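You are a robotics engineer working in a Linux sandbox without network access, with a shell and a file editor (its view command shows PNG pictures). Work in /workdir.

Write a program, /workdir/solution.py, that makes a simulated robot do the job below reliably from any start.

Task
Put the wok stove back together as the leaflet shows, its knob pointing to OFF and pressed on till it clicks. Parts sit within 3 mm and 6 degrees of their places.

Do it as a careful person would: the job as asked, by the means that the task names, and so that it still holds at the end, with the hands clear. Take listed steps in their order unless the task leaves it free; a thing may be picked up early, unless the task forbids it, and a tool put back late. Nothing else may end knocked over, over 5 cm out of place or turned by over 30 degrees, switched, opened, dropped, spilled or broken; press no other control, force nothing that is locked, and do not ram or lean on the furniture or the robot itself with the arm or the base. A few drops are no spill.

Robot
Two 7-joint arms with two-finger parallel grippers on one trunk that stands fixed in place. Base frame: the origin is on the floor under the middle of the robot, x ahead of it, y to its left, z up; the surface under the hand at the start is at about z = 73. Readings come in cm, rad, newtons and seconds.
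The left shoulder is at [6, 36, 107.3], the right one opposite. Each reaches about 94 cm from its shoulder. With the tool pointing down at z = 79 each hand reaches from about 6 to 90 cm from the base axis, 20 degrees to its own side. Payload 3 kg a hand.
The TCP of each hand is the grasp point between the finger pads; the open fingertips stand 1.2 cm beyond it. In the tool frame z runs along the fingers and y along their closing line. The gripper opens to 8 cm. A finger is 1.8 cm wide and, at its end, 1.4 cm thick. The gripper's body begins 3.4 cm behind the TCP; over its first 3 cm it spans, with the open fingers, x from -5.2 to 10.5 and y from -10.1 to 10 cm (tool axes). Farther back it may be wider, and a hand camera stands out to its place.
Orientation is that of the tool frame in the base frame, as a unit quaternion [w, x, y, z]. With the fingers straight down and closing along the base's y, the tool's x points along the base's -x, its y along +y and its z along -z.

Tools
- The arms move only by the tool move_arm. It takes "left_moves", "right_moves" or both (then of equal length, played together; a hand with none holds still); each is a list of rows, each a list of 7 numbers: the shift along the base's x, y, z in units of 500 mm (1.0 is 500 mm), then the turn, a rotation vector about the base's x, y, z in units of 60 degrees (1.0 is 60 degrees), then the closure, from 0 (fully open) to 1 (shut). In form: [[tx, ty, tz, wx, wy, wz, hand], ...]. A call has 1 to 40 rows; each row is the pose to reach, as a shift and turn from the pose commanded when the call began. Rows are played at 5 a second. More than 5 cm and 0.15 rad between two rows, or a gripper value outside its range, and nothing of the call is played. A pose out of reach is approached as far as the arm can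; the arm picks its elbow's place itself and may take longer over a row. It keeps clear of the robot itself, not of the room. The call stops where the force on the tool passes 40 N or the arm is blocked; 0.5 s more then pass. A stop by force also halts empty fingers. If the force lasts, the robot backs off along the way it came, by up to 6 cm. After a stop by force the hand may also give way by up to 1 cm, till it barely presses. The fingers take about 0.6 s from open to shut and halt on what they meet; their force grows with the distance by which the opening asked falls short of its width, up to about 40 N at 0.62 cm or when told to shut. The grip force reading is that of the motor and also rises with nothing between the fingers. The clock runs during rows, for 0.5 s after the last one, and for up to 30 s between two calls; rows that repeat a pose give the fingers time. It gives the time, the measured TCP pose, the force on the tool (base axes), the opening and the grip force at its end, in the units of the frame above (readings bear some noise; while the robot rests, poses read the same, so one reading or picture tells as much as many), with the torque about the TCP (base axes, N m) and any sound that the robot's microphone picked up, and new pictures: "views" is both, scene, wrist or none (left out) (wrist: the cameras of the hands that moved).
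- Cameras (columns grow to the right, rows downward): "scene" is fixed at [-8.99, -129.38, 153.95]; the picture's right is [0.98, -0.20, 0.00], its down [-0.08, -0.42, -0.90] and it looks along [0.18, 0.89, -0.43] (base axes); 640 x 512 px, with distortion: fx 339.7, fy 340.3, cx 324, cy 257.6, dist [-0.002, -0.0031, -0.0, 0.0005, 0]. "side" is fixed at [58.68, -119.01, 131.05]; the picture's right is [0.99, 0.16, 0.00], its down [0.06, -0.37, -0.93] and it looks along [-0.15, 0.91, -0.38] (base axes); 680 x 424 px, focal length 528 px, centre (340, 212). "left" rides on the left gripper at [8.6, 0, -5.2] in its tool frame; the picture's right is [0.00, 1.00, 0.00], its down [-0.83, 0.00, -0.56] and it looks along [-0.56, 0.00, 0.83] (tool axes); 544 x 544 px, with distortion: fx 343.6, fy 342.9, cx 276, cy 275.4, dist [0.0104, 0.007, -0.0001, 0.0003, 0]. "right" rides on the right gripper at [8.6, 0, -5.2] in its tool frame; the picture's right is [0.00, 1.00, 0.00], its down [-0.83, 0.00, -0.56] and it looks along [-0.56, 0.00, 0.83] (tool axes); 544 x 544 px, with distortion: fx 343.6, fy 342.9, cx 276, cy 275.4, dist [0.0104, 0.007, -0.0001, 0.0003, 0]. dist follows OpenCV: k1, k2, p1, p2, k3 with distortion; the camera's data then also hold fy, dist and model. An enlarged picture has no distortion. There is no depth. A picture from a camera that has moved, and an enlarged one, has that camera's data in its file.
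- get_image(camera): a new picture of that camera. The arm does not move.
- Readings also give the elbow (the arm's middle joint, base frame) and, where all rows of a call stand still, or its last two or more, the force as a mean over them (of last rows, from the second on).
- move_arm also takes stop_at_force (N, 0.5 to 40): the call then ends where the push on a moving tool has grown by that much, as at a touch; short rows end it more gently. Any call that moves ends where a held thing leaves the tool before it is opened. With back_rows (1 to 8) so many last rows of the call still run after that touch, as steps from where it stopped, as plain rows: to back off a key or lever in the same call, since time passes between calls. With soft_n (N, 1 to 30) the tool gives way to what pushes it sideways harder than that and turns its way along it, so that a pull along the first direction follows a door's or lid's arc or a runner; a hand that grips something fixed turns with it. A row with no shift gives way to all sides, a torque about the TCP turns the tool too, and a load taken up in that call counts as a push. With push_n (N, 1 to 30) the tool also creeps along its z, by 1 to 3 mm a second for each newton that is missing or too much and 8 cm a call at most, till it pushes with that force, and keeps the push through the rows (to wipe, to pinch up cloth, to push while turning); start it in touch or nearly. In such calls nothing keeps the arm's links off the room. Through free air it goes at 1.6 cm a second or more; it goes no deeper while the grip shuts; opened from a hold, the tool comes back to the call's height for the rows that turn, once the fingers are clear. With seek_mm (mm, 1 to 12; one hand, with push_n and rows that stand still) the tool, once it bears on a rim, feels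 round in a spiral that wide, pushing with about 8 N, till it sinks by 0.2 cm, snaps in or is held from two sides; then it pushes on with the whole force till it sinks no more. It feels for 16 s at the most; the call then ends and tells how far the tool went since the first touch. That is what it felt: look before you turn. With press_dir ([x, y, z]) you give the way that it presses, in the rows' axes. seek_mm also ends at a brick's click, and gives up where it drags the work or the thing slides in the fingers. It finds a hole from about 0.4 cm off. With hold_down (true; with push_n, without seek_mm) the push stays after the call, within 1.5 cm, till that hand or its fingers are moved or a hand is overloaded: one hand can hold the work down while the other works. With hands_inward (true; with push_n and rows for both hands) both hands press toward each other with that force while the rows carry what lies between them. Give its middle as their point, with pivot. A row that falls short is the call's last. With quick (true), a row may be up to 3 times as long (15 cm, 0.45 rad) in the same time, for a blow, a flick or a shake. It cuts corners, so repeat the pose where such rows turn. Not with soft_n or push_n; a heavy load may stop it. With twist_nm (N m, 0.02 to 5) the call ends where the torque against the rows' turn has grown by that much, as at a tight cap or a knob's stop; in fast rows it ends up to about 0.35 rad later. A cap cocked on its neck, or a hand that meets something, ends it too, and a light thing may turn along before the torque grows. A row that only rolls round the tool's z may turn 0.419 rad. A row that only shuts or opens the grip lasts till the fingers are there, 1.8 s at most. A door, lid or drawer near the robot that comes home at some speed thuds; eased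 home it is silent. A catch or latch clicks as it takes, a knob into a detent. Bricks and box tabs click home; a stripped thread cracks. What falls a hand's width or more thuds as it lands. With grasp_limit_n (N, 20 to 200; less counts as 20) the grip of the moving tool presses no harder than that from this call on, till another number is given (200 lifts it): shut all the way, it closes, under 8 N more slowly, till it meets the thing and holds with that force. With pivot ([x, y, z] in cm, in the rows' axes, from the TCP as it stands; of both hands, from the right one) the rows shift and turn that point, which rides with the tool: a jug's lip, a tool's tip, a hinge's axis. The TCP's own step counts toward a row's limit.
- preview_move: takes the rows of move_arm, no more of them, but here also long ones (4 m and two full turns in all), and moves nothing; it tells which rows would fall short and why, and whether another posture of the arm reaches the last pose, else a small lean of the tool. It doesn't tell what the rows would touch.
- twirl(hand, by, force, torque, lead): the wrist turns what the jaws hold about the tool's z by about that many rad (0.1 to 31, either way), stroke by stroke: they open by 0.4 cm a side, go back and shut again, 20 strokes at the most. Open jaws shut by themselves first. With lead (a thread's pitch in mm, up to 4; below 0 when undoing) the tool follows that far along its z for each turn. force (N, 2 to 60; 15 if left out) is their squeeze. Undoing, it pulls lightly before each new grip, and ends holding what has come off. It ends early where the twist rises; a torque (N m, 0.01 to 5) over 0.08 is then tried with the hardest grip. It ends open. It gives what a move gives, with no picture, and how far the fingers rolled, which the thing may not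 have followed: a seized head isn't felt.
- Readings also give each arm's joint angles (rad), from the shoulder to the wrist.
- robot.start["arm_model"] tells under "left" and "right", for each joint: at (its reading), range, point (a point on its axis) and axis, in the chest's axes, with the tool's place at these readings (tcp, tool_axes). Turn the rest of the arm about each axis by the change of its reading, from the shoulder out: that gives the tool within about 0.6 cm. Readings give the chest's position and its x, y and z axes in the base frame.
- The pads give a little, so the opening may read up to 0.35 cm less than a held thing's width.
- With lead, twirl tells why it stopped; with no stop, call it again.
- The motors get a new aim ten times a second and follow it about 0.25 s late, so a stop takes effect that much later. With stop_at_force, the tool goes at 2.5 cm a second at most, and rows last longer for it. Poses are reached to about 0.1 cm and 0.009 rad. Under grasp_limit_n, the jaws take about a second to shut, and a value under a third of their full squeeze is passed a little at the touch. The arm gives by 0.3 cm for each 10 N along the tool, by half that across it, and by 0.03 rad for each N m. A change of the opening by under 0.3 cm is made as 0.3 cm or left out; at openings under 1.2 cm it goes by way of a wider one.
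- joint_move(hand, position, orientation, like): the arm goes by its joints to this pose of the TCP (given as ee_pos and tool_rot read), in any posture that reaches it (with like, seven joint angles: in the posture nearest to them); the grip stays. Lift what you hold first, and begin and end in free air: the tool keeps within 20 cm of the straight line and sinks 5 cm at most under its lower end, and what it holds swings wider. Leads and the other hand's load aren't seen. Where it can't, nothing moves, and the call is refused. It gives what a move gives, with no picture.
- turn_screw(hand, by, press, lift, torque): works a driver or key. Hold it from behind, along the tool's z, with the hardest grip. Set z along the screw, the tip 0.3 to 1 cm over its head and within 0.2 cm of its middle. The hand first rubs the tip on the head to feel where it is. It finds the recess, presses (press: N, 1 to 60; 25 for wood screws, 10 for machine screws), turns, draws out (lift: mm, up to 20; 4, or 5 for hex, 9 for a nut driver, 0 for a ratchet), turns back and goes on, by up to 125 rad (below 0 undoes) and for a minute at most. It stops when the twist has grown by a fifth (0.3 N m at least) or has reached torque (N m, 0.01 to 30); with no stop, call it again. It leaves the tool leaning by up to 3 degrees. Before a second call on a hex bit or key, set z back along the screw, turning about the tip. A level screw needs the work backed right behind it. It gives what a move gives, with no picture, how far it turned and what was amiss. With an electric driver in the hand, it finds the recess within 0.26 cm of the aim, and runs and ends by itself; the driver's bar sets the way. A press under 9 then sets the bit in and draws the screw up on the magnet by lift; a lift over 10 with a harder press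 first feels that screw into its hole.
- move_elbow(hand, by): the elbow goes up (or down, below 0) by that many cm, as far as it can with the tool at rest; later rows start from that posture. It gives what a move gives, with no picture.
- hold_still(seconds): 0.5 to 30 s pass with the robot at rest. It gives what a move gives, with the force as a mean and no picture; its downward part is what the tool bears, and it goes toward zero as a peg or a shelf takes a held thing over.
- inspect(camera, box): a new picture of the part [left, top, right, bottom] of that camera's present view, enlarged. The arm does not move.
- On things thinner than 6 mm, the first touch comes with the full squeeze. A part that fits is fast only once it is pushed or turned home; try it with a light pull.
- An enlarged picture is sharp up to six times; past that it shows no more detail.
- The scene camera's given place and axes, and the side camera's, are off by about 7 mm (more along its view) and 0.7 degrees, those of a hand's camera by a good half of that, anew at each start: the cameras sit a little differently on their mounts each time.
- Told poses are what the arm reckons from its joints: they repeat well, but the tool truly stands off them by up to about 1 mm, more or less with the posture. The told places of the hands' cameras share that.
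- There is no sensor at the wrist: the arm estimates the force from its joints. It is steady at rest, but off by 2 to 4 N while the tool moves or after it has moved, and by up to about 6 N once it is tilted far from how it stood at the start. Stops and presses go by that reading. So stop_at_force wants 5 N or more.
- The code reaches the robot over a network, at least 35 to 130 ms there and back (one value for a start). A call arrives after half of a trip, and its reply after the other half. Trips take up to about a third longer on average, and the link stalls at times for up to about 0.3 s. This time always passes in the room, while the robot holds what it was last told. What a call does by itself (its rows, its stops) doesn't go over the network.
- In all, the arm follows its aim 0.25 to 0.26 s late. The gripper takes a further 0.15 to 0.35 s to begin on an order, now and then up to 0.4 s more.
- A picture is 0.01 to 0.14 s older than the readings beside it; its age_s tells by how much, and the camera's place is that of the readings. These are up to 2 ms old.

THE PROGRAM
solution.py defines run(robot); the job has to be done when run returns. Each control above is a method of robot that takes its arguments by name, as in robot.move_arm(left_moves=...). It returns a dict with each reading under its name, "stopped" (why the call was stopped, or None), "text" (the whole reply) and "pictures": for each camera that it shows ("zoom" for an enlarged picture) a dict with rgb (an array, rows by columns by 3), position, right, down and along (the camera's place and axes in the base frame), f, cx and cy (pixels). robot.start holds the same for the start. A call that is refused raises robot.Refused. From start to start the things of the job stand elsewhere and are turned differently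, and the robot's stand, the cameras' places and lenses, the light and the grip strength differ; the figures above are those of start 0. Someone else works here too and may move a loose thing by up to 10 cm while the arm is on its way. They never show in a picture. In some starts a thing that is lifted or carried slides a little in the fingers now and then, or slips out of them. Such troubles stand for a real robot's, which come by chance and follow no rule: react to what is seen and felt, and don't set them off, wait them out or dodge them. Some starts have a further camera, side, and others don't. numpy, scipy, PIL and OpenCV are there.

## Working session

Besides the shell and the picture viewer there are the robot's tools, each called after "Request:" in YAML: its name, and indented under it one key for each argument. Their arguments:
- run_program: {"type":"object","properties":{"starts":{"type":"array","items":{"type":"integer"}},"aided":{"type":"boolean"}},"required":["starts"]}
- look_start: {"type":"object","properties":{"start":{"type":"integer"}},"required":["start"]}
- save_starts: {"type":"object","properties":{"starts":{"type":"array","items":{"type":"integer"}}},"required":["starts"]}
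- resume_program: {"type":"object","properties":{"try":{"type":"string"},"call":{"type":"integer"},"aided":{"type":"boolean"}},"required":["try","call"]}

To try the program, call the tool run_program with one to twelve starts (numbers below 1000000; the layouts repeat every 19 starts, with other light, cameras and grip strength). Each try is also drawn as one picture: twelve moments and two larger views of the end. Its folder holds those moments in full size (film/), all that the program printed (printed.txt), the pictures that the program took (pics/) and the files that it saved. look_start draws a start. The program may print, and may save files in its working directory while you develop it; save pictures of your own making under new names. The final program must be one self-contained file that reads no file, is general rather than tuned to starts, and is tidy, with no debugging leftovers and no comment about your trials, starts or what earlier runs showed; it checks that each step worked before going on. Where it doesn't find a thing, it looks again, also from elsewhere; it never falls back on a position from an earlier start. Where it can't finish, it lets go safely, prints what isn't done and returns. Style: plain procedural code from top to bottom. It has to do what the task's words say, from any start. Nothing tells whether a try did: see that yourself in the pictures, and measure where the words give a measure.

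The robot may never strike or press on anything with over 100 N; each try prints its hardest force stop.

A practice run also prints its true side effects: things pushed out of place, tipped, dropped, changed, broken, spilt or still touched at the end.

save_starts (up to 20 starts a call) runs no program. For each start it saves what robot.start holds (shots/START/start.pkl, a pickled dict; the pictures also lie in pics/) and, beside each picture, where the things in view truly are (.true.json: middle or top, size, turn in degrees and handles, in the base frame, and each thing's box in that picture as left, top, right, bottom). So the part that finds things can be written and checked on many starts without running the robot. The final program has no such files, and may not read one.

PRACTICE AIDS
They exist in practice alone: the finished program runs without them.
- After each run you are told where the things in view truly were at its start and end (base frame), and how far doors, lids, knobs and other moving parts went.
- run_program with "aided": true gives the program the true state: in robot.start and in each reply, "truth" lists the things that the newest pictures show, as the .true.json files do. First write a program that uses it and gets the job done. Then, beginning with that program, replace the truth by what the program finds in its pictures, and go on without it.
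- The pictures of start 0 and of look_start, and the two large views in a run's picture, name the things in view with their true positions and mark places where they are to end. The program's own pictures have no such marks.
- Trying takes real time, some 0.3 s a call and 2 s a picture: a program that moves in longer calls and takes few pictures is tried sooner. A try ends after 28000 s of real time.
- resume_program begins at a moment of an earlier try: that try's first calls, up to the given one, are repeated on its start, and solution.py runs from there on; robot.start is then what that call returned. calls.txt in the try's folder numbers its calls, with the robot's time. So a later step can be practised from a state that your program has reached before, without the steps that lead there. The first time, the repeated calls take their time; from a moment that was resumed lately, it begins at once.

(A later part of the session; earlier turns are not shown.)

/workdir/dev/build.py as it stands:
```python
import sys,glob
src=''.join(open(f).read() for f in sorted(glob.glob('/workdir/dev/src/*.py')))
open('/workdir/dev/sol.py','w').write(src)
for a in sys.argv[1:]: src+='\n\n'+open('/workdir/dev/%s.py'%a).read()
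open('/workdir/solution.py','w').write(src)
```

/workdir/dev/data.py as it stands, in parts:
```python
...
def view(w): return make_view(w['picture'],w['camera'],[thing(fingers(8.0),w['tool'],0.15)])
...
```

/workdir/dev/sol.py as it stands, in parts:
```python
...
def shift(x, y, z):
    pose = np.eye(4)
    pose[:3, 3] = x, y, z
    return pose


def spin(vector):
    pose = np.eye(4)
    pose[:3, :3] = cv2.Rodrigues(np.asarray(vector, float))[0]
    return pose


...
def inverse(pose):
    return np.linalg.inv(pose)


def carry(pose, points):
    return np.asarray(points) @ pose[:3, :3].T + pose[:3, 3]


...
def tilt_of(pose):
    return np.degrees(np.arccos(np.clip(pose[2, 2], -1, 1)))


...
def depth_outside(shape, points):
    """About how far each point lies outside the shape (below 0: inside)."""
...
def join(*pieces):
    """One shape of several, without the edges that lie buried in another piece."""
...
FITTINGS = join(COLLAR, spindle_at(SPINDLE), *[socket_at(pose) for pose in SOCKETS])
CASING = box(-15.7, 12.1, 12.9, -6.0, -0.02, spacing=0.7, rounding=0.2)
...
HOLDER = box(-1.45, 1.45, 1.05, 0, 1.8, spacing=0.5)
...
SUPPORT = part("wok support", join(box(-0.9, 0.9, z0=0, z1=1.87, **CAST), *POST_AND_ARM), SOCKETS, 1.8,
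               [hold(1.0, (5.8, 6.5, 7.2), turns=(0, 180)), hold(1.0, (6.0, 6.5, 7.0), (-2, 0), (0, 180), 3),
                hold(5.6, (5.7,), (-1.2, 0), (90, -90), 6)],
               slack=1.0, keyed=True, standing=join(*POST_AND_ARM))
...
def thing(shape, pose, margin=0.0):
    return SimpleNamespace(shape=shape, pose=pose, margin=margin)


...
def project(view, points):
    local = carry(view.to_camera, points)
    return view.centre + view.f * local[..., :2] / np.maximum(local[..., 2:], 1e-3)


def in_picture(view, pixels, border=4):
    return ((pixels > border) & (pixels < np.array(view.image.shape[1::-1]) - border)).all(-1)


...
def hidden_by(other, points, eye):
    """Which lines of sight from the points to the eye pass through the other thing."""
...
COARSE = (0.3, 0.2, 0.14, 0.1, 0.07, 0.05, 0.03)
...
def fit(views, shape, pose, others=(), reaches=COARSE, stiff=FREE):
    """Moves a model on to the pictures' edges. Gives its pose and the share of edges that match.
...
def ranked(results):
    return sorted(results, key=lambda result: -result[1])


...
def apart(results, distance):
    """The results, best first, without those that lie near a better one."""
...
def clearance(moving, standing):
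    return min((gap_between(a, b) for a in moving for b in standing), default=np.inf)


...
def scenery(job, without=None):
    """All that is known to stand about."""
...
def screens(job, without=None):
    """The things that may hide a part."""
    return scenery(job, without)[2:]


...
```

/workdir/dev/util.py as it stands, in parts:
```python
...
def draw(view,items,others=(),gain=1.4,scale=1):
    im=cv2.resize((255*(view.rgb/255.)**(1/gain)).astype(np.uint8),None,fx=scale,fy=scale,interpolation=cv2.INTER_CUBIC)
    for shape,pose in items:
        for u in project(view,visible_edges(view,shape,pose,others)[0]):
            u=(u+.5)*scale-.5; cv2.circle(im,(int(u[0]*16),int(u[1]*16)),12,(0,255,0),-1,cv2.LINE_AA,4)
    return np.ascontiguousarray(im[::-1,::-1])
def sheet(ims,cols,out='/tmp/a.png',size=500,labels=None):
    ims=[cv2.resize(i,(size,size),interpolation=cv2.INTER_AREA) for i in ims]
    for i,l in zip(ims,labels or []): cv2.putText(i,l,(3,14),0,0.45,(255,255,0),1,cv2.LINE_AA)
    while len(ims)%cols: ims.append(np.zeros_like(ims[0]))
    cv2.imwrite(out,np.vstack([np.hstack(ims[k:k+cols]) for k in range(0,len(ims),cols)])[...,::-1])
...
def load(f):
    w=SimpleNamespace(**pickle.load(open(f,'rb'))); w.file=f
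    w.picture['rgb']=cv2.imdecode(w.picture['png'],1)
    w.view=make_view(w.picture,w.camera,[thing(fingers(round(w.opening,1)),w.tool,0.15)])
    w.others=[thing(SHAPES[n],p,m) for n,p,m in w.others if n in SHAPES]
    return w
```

Request:
run_program:
  starts: [110,115,119,104,128]

```text
start 110: the program ran to its end; ended at 727 s after 399 calls; force stops 0; side effects: none; picture: runs/053_start110/film.png
truly, at the start (base frame, cm): drip pan middle [85.2, 23.5, 74.9], turned -159.0 degrees; burner base middle [77.8, -22.5, 76.5], turned -90.0 degrees; flame ring middle [76.3, -37.4, 74.9], turned 150.0 degrees; ring cap middle [60.2, -43.2, 74.6], turned -26.0 degrees; burner crown middle [68.1, -20.7, 75.5], turned -179.0 degrees; centre cap middle [48.8, 6.8, 74.0], turned 43.0 degrees; wok support middle [58.6, 34.0, 78.8], turned 0.0 degrees; wok support middle [58.6, 28.5, 78.8], turned 0.0 degrees; wok support middle [58.6, 23.0, 78.8], turned 0.0 degrees; wok support middle [58.6, 17.5, 78.8], turned 0.0 degrees; gas knob middle [54.3, -26.6, 75.4], turned -81.0 degrees; wok stove middle [67.9, -2.0, 78.6], turned -90.0 degrees; blue draining board middle [67.3, -2.0, 74.5], turned -90.0 degrees
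truly, at the end (base frame, cm): drip pan middle [69.1, -1.9, 82.0], turned -165.0 degrees; burner base middle [69.1, -2.0, 83.6], turned -90.0 degrees; flame ring middle [69.1, -2.0, 84.3], turned 151.0 degrees; ring cap middle [69.2, -2.1, 85.0], turned -26.0 degrees; burner crown middle [69.1, -1.9, 85.5], turned -179.0 degrees; centre cap middle [69.1, -2.0, 86.9], turned 42.0 degrees; wok support middle [60.1, 17.1, 76.2], turned 90.0 degrees; wok support middle [58.7, 28.0, 78.8], turned 0.0 degrees; wok support middle [64.9, 14.3, 78.4], turned 5.0 degrees; wok support middle [64.8, 12.7, 78.4], turned -2.0 degrees; gas knob middle [54.3, -26.6, 75.4], turned -81.0 degrees
Not done: test. Still to go on: gas knob.

start 115: the program ran to its end; ended at 542 s after 318 calls; force stops 0; side effects: none; picture: runs/053_start115/film.png
truly, at the start (base frame, cm): drip pan middle [79.8, 38.3, 75.0], turned -118.0 degrees; burner base middle [82.8, -17.5, 76.5], turned -90.0 degrees; flame ring middle [82.8, -30.5, 74.9], turned -90.0 degrees; ring cap middle [68.8, -30.5, 74.9], turned -90.0 degrees; burner crown middle [71.3, -17.5, 75.5], turned -90.0 degrees; centre cap middle [52.3, 2.2, 73.8], turned 167.0 degrees; wok support middle [63.6, 39.0, 78.8], turned 0.0 degrees; wok support middle [63.6, 33.5, 78.8], turned 0.0 degrees; wok support middle [63.6, 28.0, 78.8], turned 0.0 degrees; wok support middle [63.6, 22.5, 78.8], turned 0.0 degrees; gas knob middle [59.2, -33.0, 75.4], turned 15.0 degrees; wok stove middle [72.9, 3.0, 78.6], turned -90.0 degrees; blue draining board middle [72.3, 3.0, 74.5], turned -90.0 degrees
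truly, at the end (base frame, cm): drip pan middle [74.1, 3.0, 82.0], turned -122.0 degrees; burner base middle [74.1, 3.0, 83.6], turned -90.0 degrees; flame ring middle [74.0, 3.1, 84.3], turned -90.0 degrees; ring cap middle [74.1, 3.0, 85.0], turned -90.0 degrees; burner crown middle [74.1, 3.0, 85.5], turned -90.0 degrees; centre cap middle [74.1, 3.1, 86.9], turned 167.0 degrees; wok support middle [63.6, 39.0, 78.8], turned 0.0 degrees; wok support middle [80.0, 19.9, 77.0], turned -65.0 degrees; wok support middle [63.6, 28.0, 78.8], turned 0.0 degrees; wok support middle [63.7, 22.5, 78.8], turned 0.0 degrees; gas knob middle [59.2, -33.0, 75.4], turned 15.0 degrees
Not done: row 10 steps farther than a row can; nothing moved. Still to go on: wok support, wok support, wok support, gas knob.

start 119: the program ran to its end; ended at 736 s after 404 calls; force stops 0; side effects: none; picture: runs/053_start119/film.png
truly, at the start (base frame, cm): drip pan middle [82.8, 34.3, 75.0], turned -15.0 degrees; burner base middle [87.8, -17.5, 76.5], turned -90.0 degrees; flame ring middle [87.8, -30.5, 74.9], turned -90.0 degrees; ring cap middle [71.7, -38.0, 74.6], turned -89.0 degrees; burner crown middle [78.4, -14.8, 75.5], turned 88.0 degrees; centre cap middle [58.9, 5.4, 74.0], turned -60.0 degrees; wok support middle [68.6, 39.0, 78.8], turned 0.0 degrees; wok support middle [68.6, 33.5, 78.8], turned 0.0 degrees; wok support middle [68.6, 28.0, 78.8], turned 0.0 degrees; wok support middle [68.6, 22.5, 78.8], turned 0.0 degrees; gas knob middle [62.4, -25.2, 75.4], turned 91.0 degrees; wok stove middle [77.9, 3.0, 78.6], turned -90.0 degrees; blue draining board middle [77.3, 3.0, 74.5], turned -90.0 degrees
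truly, at the end (base frame, cm): drip pan middle [79.1, 3.0, 82.0], turned -12.0 degrees; burner base middle [79.1, 2.9, 83.6], turned -90.0 degrees; flame ring middle [79.1, 2.9, 84.3], turned -60.0 degrees; ring cap middle [79.1, 3.0, 85.0], turned -60.0 degrees; burner crown middle [79.1, 2.9, 85.5], turned 28.0 degrees; centre cap middle [79.1, 3.0, 86.9], turned -60.0 degrees; wok support middle [65.5, 29.8, 75.6], turned -28.0 degrees; wok support middle [68.6, 33.9, 78.8], turned 0.0 degrees; wok support middle [82.3, 12.8, 85.8], turned 42.0 degrees; wok support middle [67.1, 21.4, 79.0], turned -7.0 degrees; gas knob middle [62.4, -25.2, 75.4], turned 91.0 degrees
Not done: the wok support was not found. Still to go on: wok support, gas knob.

start 104: the program ran to its end; ended at 594 s after 348 calls; force stops 0; side effects: none; picture: runs/053_start104/film.png
truly, at the start (base frame, cm): drip pan middle [73.2, 37.6, 75.0], turned 14.0 degrees; burner base middle [77.8, -12.5, 76.5], turned -90.0 degrees; flame ring middle [76.0, -27.4, 74.9], turned -4.0 degrees; ring cap middle [63.8, -25.5, 74.9], turned -90.0 degrees; burner crown middle [66.3, -12.5, 75.5], turned -90.0 degrees; centre cap middle [52.5, -10.4, 75.0], turned -32.0 degrees; wok support middle [58.6, 44.0, 78.8], turned 0.0 degrees; wok support middle [58.6, 38.5, 78.8], turned 0.0 degrees; wok support middle [58.6, 33.0, 78.8], turned 0.0 degrees; wok support middle [58.6, 27.5, 78.8], turned 0.0 degrees; gas knob middle [45.3, -18.6, 74.2], turned -124.0 degrees; wok stove middle [67.9, 8.0, 78.6], turned -90.0 degrees; blue draining board middle [67.3, 8.0, 74.5], turned -90.0 degrees; stove leaflet middle [94.3, -22.0, 86.3], turned -90.0 degrees
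truly, at the end (base frame, cm): drip pan middle [69.1, 8.0, 82.0], turned 19.0 degrees; burner base middle [69.1, 8.0, 83.6], turned -90.0 degrees; flame ring middle [69.1, 8.0, 84.3], turned -4.0 degrees; ring cap middle [69.2, 8.0, 85.0], turned -60.0 degrees; burner crown middle [69.0, 8.0, 85.5], turned -90.0 degrees; centre cap middle [69.1, 8.0, 86.9], turned -32.0 degrees; wok support middle [59.8, 24.7, 80.4], turned 73.0 degrees; wok support middle [68.6, 27.1, 74.7], turned 34.0 degrees; wok support middle [56.6, 33.6, 76.6], turned -2.0 degrees; wok support middle [58.5, 23.2, 78.3], turned -2.0 degrees; gas knob middle [45.3, -18.6, 74.2], turned -124.0 degrees; green tray middle [42.3, -68.5, 74.5], turned -90.0 degrees
Not done: test. Still to go on: gas knob.

start 128: the program ran to its end; ended at 651 s after 368 calls; force stops 0; side effects: st arm1 was dropped, not set down; st arm3 was dropped, not set down; st arm0 was dropped, not set down; picture: runs/053_start128/film.png
truly, at the start (base frame, cm): drip pan middle [76.8, 33.9, 75.0], turned -122.0 degrees; burner base middle [77.8, -22.5, 76.5], turned -90.0 degrees; flame ring middle [77.8, -35.5, 74.9], turned -90.0 degrees; ring cap middle [63.8, -35.5, 74.9], turned -90.0 degrees; burner crown middle [66.3, -22.5, 75.5], turned -90.0 degrees; centre cap middle [49.0, -6.6, 74.0], turned -88.0 degrees; wok support middle [58.6, 34.0, 78.8], turned 0.0 degrees; wok support middle [58.6, 28.5, 78.8], turned 0.0 degrees; wok support middle [58.6, 23.0, 78.8], turned 0.0 degrees; wok support middle [58.6, 17.5, 78.8], turned 0.0 degrees; gas knob middle [46.6, -28.6, 74.2], turned 144.0 degrees; wok stove middle [67.9, -2.0, 78.6], turned -90.0 degrees; stove leaflet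 middle [94.3, -32.0, 86.3], turned -90.0 degrees; blue draining board middle [67.3, -2.0, 74.5], turned -90.0 degrees
truly, at the end (base frame, cm): drip pan middle [69.2, -2.0, 82.0], turned -125.0 degrees; burner base middle [69.1, -2.0, 83.6], turned -90.0 degrees; flame ring middle [69.1, -2.0, 84.3], turned -91.0 degrees; ring cap middle [69.1, -2.0, 85.0], turned -91.0 degrees; burner crown middle [69.1, -2.0, 85.5], turned -93.0 degrees; centre cap middle [69.2, -1.9, 86.9], turned -80.0 degrees; wok support middle [73.0, 18.8, 74.7], turned 84.0 degrees; wok support middle [68.2, 24.1, 74.7], turned -68.0 degrees; wok support middle [41.4, 9.1, 73.5], turned 88.0 degrees; wok support middle [58.7, 15.7, 78.8], turned -9.0 degrees; gas knob middle [46.6, -28.6, 74.2], turned 144.0 degrees
Not done: test. Still to go on: gas knob.
```

```bash
cd /workdir/dev; grep -h "on purpose" ../runs/05[23]*/log.txt | cut -c1-100; python3 - <<'E'
from util import *
ims=[];labs=[]
for d in sorted(glob.glob('../runs/05[23]*')):
    for k in range(1,5):
        fs=sorted(glob.glob(d+'/*fall%d.pkl'%k))
        if not fs: continue
        w=load(fs[1]); ims.append(w.view.rgb[::-1,::-1][120:460,100:440].copy()); labs.append(d[-3:]+' %d'%k)
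sheet(ims,6,size=300,labels=labs)
E
```

```text
[284 468s] DROPPED on purpose wok support [62.53 11.72 97.84]
[307 517s] DROPPED on purpose wok support [67.01 17.8  93.84]
[329 561s] DROPPED on purpose wok support [59.79 31.74 93.84]
[352 610s] DROPPED on purpose wok support [59.81 21.86 91.87]
[268 430s] DROPPED on purpose wok support [64.3  26.4  97.89]
[290 472s] DROPPED on purpose wok support [61.96 30.88 93.75]
[312 515s] DROPPED on purpose wok support [59.88 23.74 93.75]
[335 564s] DROPPED on purpose wok support [59.9  21.44 91.8 ]
[316 554s] DROPPED on purpose wok support [69.83 -2.53 97.74]
[340 604s] DROPPED on purpose wok support [70.15 11.73 91.16]
[362 647s] DROPPED on purpose wok support [59.72 26.57 91.78]
[386 697s] DROPPED on purpose wok support [59.79  9.76 91.92]
[286 474s] DROPPED on purpose wok support [66.15 19.52 97.94]
[295 511s] DROPPED on purpose wok support [67.88 22.32 98.81]
[318 562s] DROPPED on purpose wok support [84.3  12.1  92.86]
[341 608s] DROPPED on purpose wok support [69.82 19.29 93.82]
[286 482s] DROPPED on purpose wok support [65.97 14.69 97.96]
[308 526s] DROPPED on purpose wok support [68.9  15.28 93.72]
[330 569s] DROPPED on purpose wok support [59.77 12.33 93.72]
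[354 620s] DROPPED on purpose wok support [59.92  3.36 92.56]
```

View /tmp/a.png

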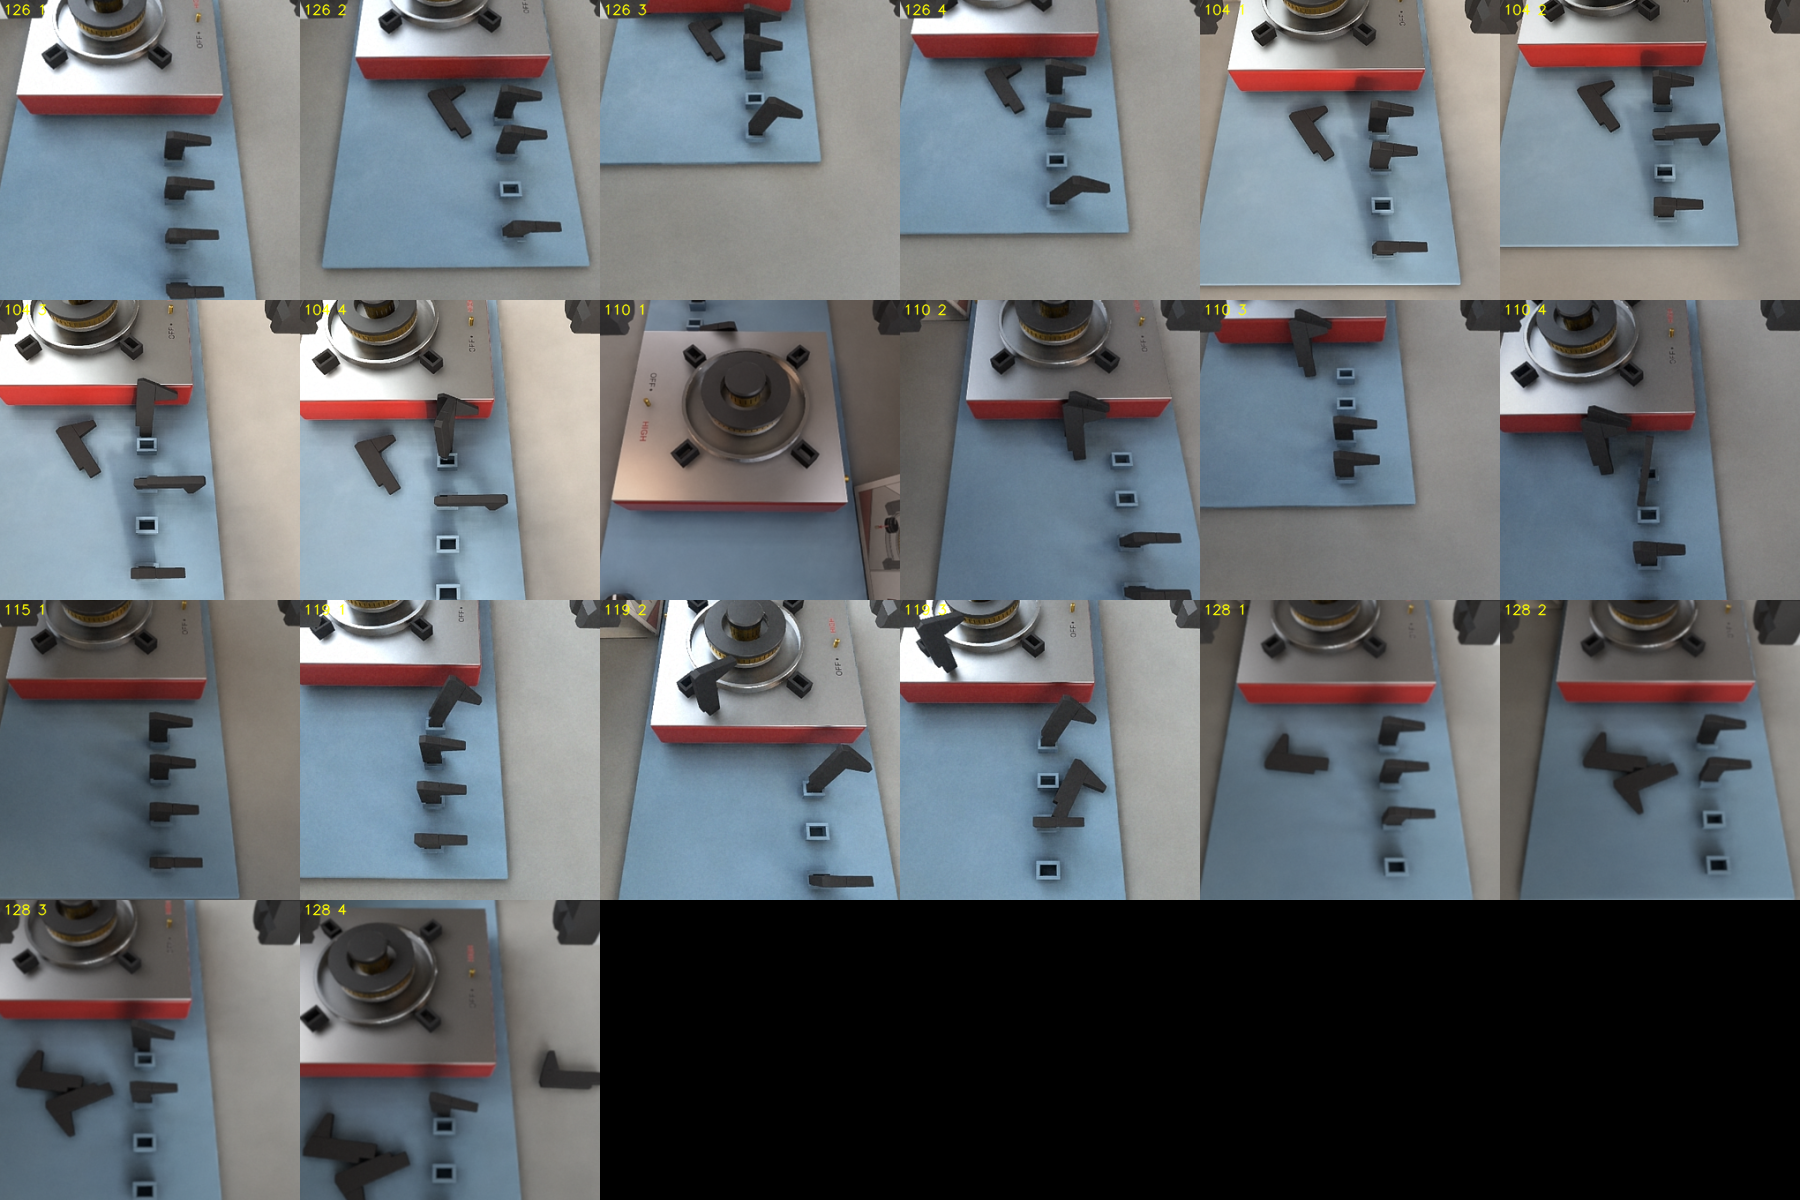

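```bash
cd /workdir/dev; python3 build.py; cat > t35.py <<'E'
from util import *
def dark_votes(job, view, points):
    """What a view tells of each point: 1 if it is dark with no known thing to explain it, -2 if light, else 0."""
    light, eye = view.image.max(2), view.camera[:3, 3]
    pixels = project(view, points)
    seen = np.flatnonzero(in_picture(view, pixels))
    votes = np.zeros(len(points))
    votes[seen] = np.where(light[tuple(pixels[seen].round().astype(int).T[::-1])] < 0.76 * np.median(light), 1, -2)
    votes[hidden_by(thing(CASING, job.stove), points, eye)] = 0
    for one in [thing(FITTINGS, job.stove), *job.screens[1:], *view.in_front]:
        if one.shape is not HOLDER:
            dark = np.flatnonzero(votes > 0)
            votes[dark[hidden_by(thing(one.shape, one.pose, 0.25), 2 * points[dark] - eye, eye)]] = 0
    return votes

def lying_poses(job, views, point):
    """How a dark support may lie near a point, by the room that is dark in all the views; best first."""
    shape, chance = SUPPORT.shape, np.random.default_rng(0)
    corner, size = np.array([point[0] - 20, point[1] - 20, job.board[2, 3] - 2]), (80, 80, 40)
    cells = corner + 0.5 * (np.indices(size).reshape(3, -1).T + 0.5)
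    votes = sum(dark_votes(job, view, cells) for view in views).clip(-1, None)
    votes[np.min([depth_outside(one.shape, carry(inverse(one.pose), cells)) for one in job.scenery[:3]], 0) < 0] = -3
    body = np.mgrid[-3.6:1.5:0.8, 0:1, 0.5:9:0.9].reshape(3, -1).T
    body = body[depth_outside(shape, body) < -0.15]
    middle = body.mean(0)
    places = cells[chance.choice(np.argsort(-votes)[:max((votes >= 2).sum(),1)], 4000)]
    turns = Rotation.random(len(places), 0)
    best = np.full(len(places), -np.inf)
    for step in np.geomspace(2, 0.15, 60):
        tried = places + chance.normal(0, 0.6 * step, places.shape)
        turned = Rotation.from_rotvec(chance.normal(0, 0.2 * step, places.shape)) * turns
        index = ((tried[:, None] + (body - middle) @ turned.inv().as_matrix() - corner) / 0.5).astype(int)
        score = votes[np.ravel_multi_index(index.T, size, mode="clip")].mean(0)
        better = score >= best
        places[better], best[better] = tried[better], score[better]
        turns[better] = turned[better]
    guesses = [(shift(*place) @ spin(vector) @ shift(*-middle), score) for place, vector, score in zip(places, turns.as_rotvec(), best)]
    guesses = apart(ranked(guesses)[:600], 0.5)[:25]
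    out=[]
    for guess, share in guesses:
        pose, score = fit(views, shape, guess, job.screens, (0.5, 0.4) + COARSE)
        out.append((pose, score, share, clearance([thing(shape, pose)], job.scenery)))
    return sorted(out,key=lambda r:-r[1]-0.15*r[2])
if __name__=='__main__':
    ims=[];labs=[]
    for d in sorted(glob.glob('../runs/05[023]*')):
        known=[]
        for k in range(1,5):
            fs=sorted(glob.glob(d+'/*fall%d.pkl'%k))
            if not fs: continue
            ws=[load(f) for f in fs]; w=ws[0]
            job=SimpleNamespace(stove=w.stove,board=w.board,scenery=w.others+known,screens=w.others[2:]+known)
            t=time.time(); r=lying_poses(job,[x.view for x in ws[:3]],w.station[:2])
            print(d[-3:],k,'%.0fs'%(time.time()-t),' | '.join('%s t%.0f %.2f %.1f c%.1f'%(carry(p,[-1.2,0,4.6]).round(1),tilt_of(p),s,sh,c) for p,s,sh,c in r[:3]),flush=True)
            ims.append(draw(ws[1].view,[(SUPPORT.shape,r[0][0])],job.screens)[120:460,100:440].copy()); labs.append(d[-3:]+' %d'%k)
            known.append(thing(SUPPORT.shape,r[0][0]))
    sheet(ims,7,size=280,labels=labs)
E
OMP_NUM_THREADS=1 python3 t35.py
```

```text
109 1 4s [61.9 21.8 78.2] t167 0.39 2.9 c-0.4 | [61.3 19.9 78.3] t151 0.38 2.9 c-0.5 | [64.  21.9 76.5] t47 0.34 3.0 c-0.6
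126 1 4s [58.6 17.3 79. ] t1 0.79 3.0 c-0.6 | [58.6 17.3 79. ] t1 0.79 3.0 c-0.6 | [58.6 17.3 79. ] t1 0.79 3.0 c-0.6
126 2 4s [66.6 15.5 74.7] t91 0.80 3.0 c-0.2 | [66.6 15.5 74.7] t91 0.80 3.0 c-0.2 | [66.6 15.5 74.7] t91 0.79 3.0 c-0.2
126 3 3s [57.3 33.5 79.1] t21 0.75 3.0 c-0.7 | [66.4  6.8 78.6] t133 0.73 3.0 c-2.9 | [73.9  5.8 74.3] t73 0.51 3.0 c-1.6
126 4 4s [58.3 23.4 78.8] t10 0.76 3.0 c-0.6 | [58.3 23.4 78.8] t10 0.76 3.0 c-0.6 | [58.3 23.4 78.8] t10 0.76 3.0 c-0.6
104 1 4s [68.7 27.2 74.7] t90 0.79 3.0 c-0.1 | [68.7 27.2 74.7] t90 0.79 3.0 c-0.1 | [68.7 27.2 74.7] t90 0.79 3.0 c-0.1
104 2 4s [56.7 33.7 76.6] t79 0.77 3.0 c-0.1 | [56.7 33.7 76.6] t79 0.77 3.0 c-0.1 | [56.7 33.7 76.6] t79 0.77 3.0 c-0.1
104 3 4s [58.6 23.2 78.3] t31 0.78 3.0 c-0.2 | [58.6 23.2 78.3] t31 0.77 3.0 c-0.2 | [58.2 22.5 77.7] t148 0.34 3.0 c-0.7
104 4 5s [57.9 24.9 75.9] t93 0.40 2.5 c-0.7 | [57.5 24.6 77.8] t101 0.36 2.3 c-0.8 | [58.7 25.1 77.8] t164 0.33 2.4 c-0.8
110 1 4s [64.7 12.7 78.5] t25 0.71 2.5 c-0.1 | [64.7 12.7 78.5] t25 0.72 2.4 c-0.1 | [66.  12.8 78.2] t32 0.57 2.5 c-0.6
110 2 4s [ 83.7 -11.7  77.9] t90 0.51 2.4 c0.8 | [ 83.5 -11.9  79.3] t116 0.41 2.0 c0.6 | [ 83.4 -11.   80. ] t82 0.46 1.7 c1.3
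110 3 4s [58.5 28.8 78.7] t6 0.79 3.0 c-0.6 | [58.5 28.8 78.7] t6 0.79 2.8 c-0.6 | [58.5 28.8 78.7] t6 0.79 2.7 c-0.6
110 4 5s [60.1 17.  76.2] t71 0.79 3.0 c-0.0 | [60.  17.8 78.6] t74 0.44 3.0 c-0.4 | [60.  16.5 77.6] t84 0.35 3.0 c0.1
115 1 4s [63.6 22.4 78.7] t1 0.78 3.0 c-0.6 | [63.6 22.4 78.7] t1 0.78 3.0 c-0.6 | [63.6 22.4 78.7] t1 0.78 2.9 c-0.6
119 1 4s [67.1 21.2 79.1] t29 0.71 3.0 c-0.8 | [67.1 21.2 79.1] t29 0.71 3.0 c-0.8 | [67.1 21.2 79.1] t29 0.71 3.0 c-0.8
119 2 4s [82.3 12.6 86. ] t0 0.72 2.3 c0.2 | [82.2 12.7 86. ] t1 0.54 2.0 c0.3 | [93.8 -6.9 76.2] t104 0.48 2.1 c-0.7
119 3 4s [65.5 29.7 75.5] t102 0.79 3.0 c-0.2 | [65.5 29.7 75.5] t102 0.79 2.9 c-0.2 | [65.5 29.7 75.5] t102 0.79 2.8 c-0.2
128 1 4s [73.  18.7 74.5] t90 0.74 3.0 c-0.2 | [73.  18.7 74.5] t90 0.74 3.0 c-0.2 | [73.  18.7 74.5] t90 0.74 2.9 c-0.2
128 2 4s [68.6 24.1 76. ] t120 0.40 2.6 c-0.6 | [68.5 22.7 77.6] t153 0.39 2.6 c-0.4 | [68.4 23.2 76.1] t83 0.34 2.9 c-0.6
128 3 4s [58.7 15.7 78.6] t1 0.68 3.0 c-0.2 | [58.7 15.7 78.6] t1 0.68 3.0 c-0.2 | [58.7 15.7 78.6] t1 0.67 3.0 c-0.2
128 4 4s [41.4  9.1 73.4] t88 0.73 3.0 c-0.3 | [41.4  9.1 73.4] t88 0.73 2.9 c-0.3 | [41.6 11.  75.9] t88 0.34 2.9 c0.0
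```

View /tmp/a.png

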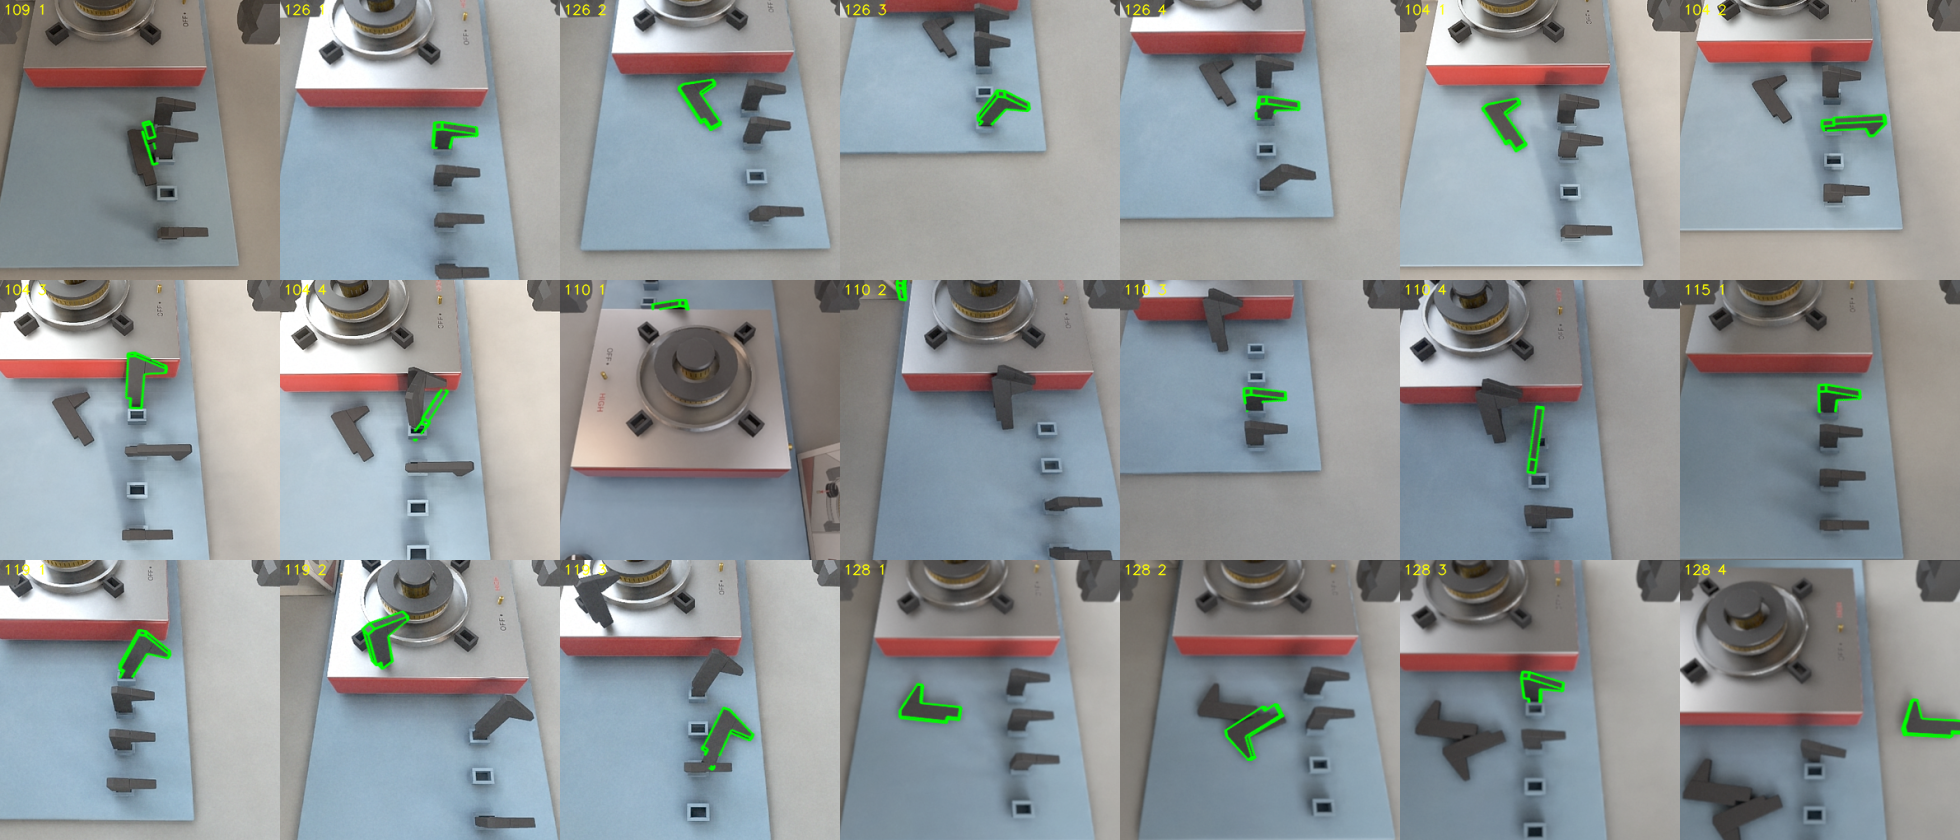

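```bash
cd /workdir/dev; sed -e 's/ws\[:3\]/ws[:4]/; s/\[:600\], 0.5)\[:25\]/[:1500], 0.5)[:60]/; s/in job.scenery\[:3\]/in job.scenery/; s/(votes >= 2)/(votes >= 3)/' t35.py > t36.py; OMP_NUM_THREADS=1 python3 t36.py | cut -c1-130
```

```text
109 1 10s [63.1 21.6 78.5] t150 0.41 3.9 c-0.2 | [62.9 21.9 77.6] t148 0.39 3.8 c-0.2 | [62.6 22.  78.1] t145 0.40 3.6 c-0.5
126 1 10s [58.5 17.4 78.9] t1 0.74 3.7 c-0.6 | [58.5 17.4 78.9] t1 0.74 3.6 c-0.6 | [58.5 17.4 78.9] t1 0.74 3.5 c-0.6
126 2 10s [66.6 15.5 74.8] t91 0.78 4.0 c-0.2 | [66.6 15.5 74.8] t91 0.78 4.0 c-0.2 | [66.6 15.5 74.8] t91 0.78 3.9 c-0.2
126 3 8s [72.5  6.3 75.2] t115 0.84 3.9 c-2.9 | [57.3 33.5 79.1] t21 0.75 3.8 c-0.7 | [65.8  7.5 75.5] t95 0.47 3.9 c-1.1
126 4 10s [57.3 33.6 79.2] t22 0.72 3.8 c-0.7 | [57.3 33.6 79.2] t22 0.72 3.7 c-0.7 | [57.3 33.6 79.2] t22 0.72 3.7 c-0.7
104 1 9s [68.7 27.2 74.8] t90 0.79 4.0 c-0.1 | [68.7 27.2 74.8] t90 0.79 4.0 c-0.1 | [68.7 27.2 74.8] t90 0.79 3.9 c-0.1
104 2 9s [56.7 33.7 76.6] t78 0.79 4.0 c-0.1 | [56.7 33.7 76.6] t78 0.79 3.7 c-0.1 | [56.7 33.7 76.6] t78 0.79 3.6 c-0.1
104 3 10s [58.6 23.2 78.3] t30 0.76 4.0 c-0.2 | [58.6 23.2 78.3] t30 0.76 4.0 c-0.2 | [58.6 23.2 78.3] t30 0.76 4.0 c-0.2
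104 4 10s [59.4 24.6 80.6] t11 0.47 2.6 c-0.0 | [59.6 24.9 80.1] t170 0.44 2.8 c-0.4 | [59.  25.4 80.5] t11 0.39 2.7 c0.0
110 1 9s [64.8 12.7 78.5] t25 0.71 3.6 c-0.1 | [64.8 12.7 78.5] t25 0.71 3.5 c-0.1 | [64.8 12.7 78.5] t25 0.71 3.4 c-0.1
110 2 9s [64.9 14.2 78.4] t33 0.73 1.7 c-0.1 | [64.9 14.3 78.3] t29 0.47 2.5 c-0.3 | [64.9 14.6 78.5] t27 0.47 2.0 c-0.2
110 3 9s [58.6 28.9 78.8] t5 0.74 3.6 c-0.6 | [58.6 28.9 78.8] t6 0.74 3.5 c-0.6 | [58.6 28.9 78.8] t6 0.73 3.2 c-0.6
110 4 10s [60.1 17.  76.2] t71 0.78 4.0 c-0.0 | [60.1 17.1 76.2] t71 0.78 4.0 c-0.0 | [60.1 17.1 76.1] t70 0.70 3.8 c-0.1
115 1 8s [63.6 22.4 78.7] t0 0.75 3.5 c-0.6 | [63.6 22.4 78.7] t0 0.75 3.4 c-0.6 | [63.6 22.4 78.7] t0 0.75 3.4 c-0.6
119 1 8s [67.1 21.2 79.1] t29 0.71 4.0 c-0.8 | [67.1 21.2 79.1] t29 0.71 4.0 c-0.8 | [67.1 21.2 79.1] t29 0.71 4.0 c-0.8
119 2 9s [82.3 12.6 85.9] t0 0.73 3.3 c0.2 | [82.3 12.6 85.9] t0 0.73 3.2 c0.2 | [82.3 12.6 85.9] t0 0.72 3.1 c0.2
119 3 9s [65.5 29.7 75.5] t103 0.78 3.8 c-0.1 | [65.5 29.7 75.5] t103 0.78 3.8 c-0.1 | [65.5 29.7 75.5] t103 0.78 3.7 c-0.1
128 1 9s [73.  18.8 74.6] t91 0.70 4.0 c-0.2 | [73.  18.8 74.6] t91 0.70 3.9 c-0.2 | [73.  18.8 74.6] t91 0.70 3.9 c-0.2
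128 2 9s [68.2 24.1 74.5] t91 0.72 4.0 c-0.4 | [68.2 24.1 74.5] t91 0.72 3.9 c-0.4 | [68.2 24.1 74.5] t91 0.72 3.4 c-0.4
128 3 9s [58.7 15.8 78.7] t1 0.66 4.0 c-0.1 | [58.7 15.8 78.7] t1 0.66 4.0 c-0.1 | [58.7 15.8 78.7] t1 0.66 4.0 c-0.1
128 4 10s [41.4  9.1 73.3] t88 0.70 4.0 c-0.4 | [41.4  9.1 73.3] t88 0.70 4.0 c-0.4 | [41.4  9.1 73.3] t88 0.69 3.9 c-0.4
```

```bash
cd /workdir/dev; python3 - <<'E'
from util import *
ims=[]
for f in sorted(glob.glob('../runs/050*/*fall1*')):
    w=load(f); l=w.view.image.max(2); im=draw(w.view,[(o.shape,o.pose) for o in w.others if o.shape is SUPPORT.shape],w.others[2:])[::-1,::-1].copy()
    ims.append(im[::-1,::-1][170:400,160:390].copy())
    r=l/np.median(l); m=np.dstack([(r<0.76)*255,(r<0.7)*255,(r<0.64)*255]).astype(np.uint8); ims.append(m[::-1,::-1][170:400,160:390].copy())
sheet(ims,4,size=400)
E
```

```text
(no output)
```

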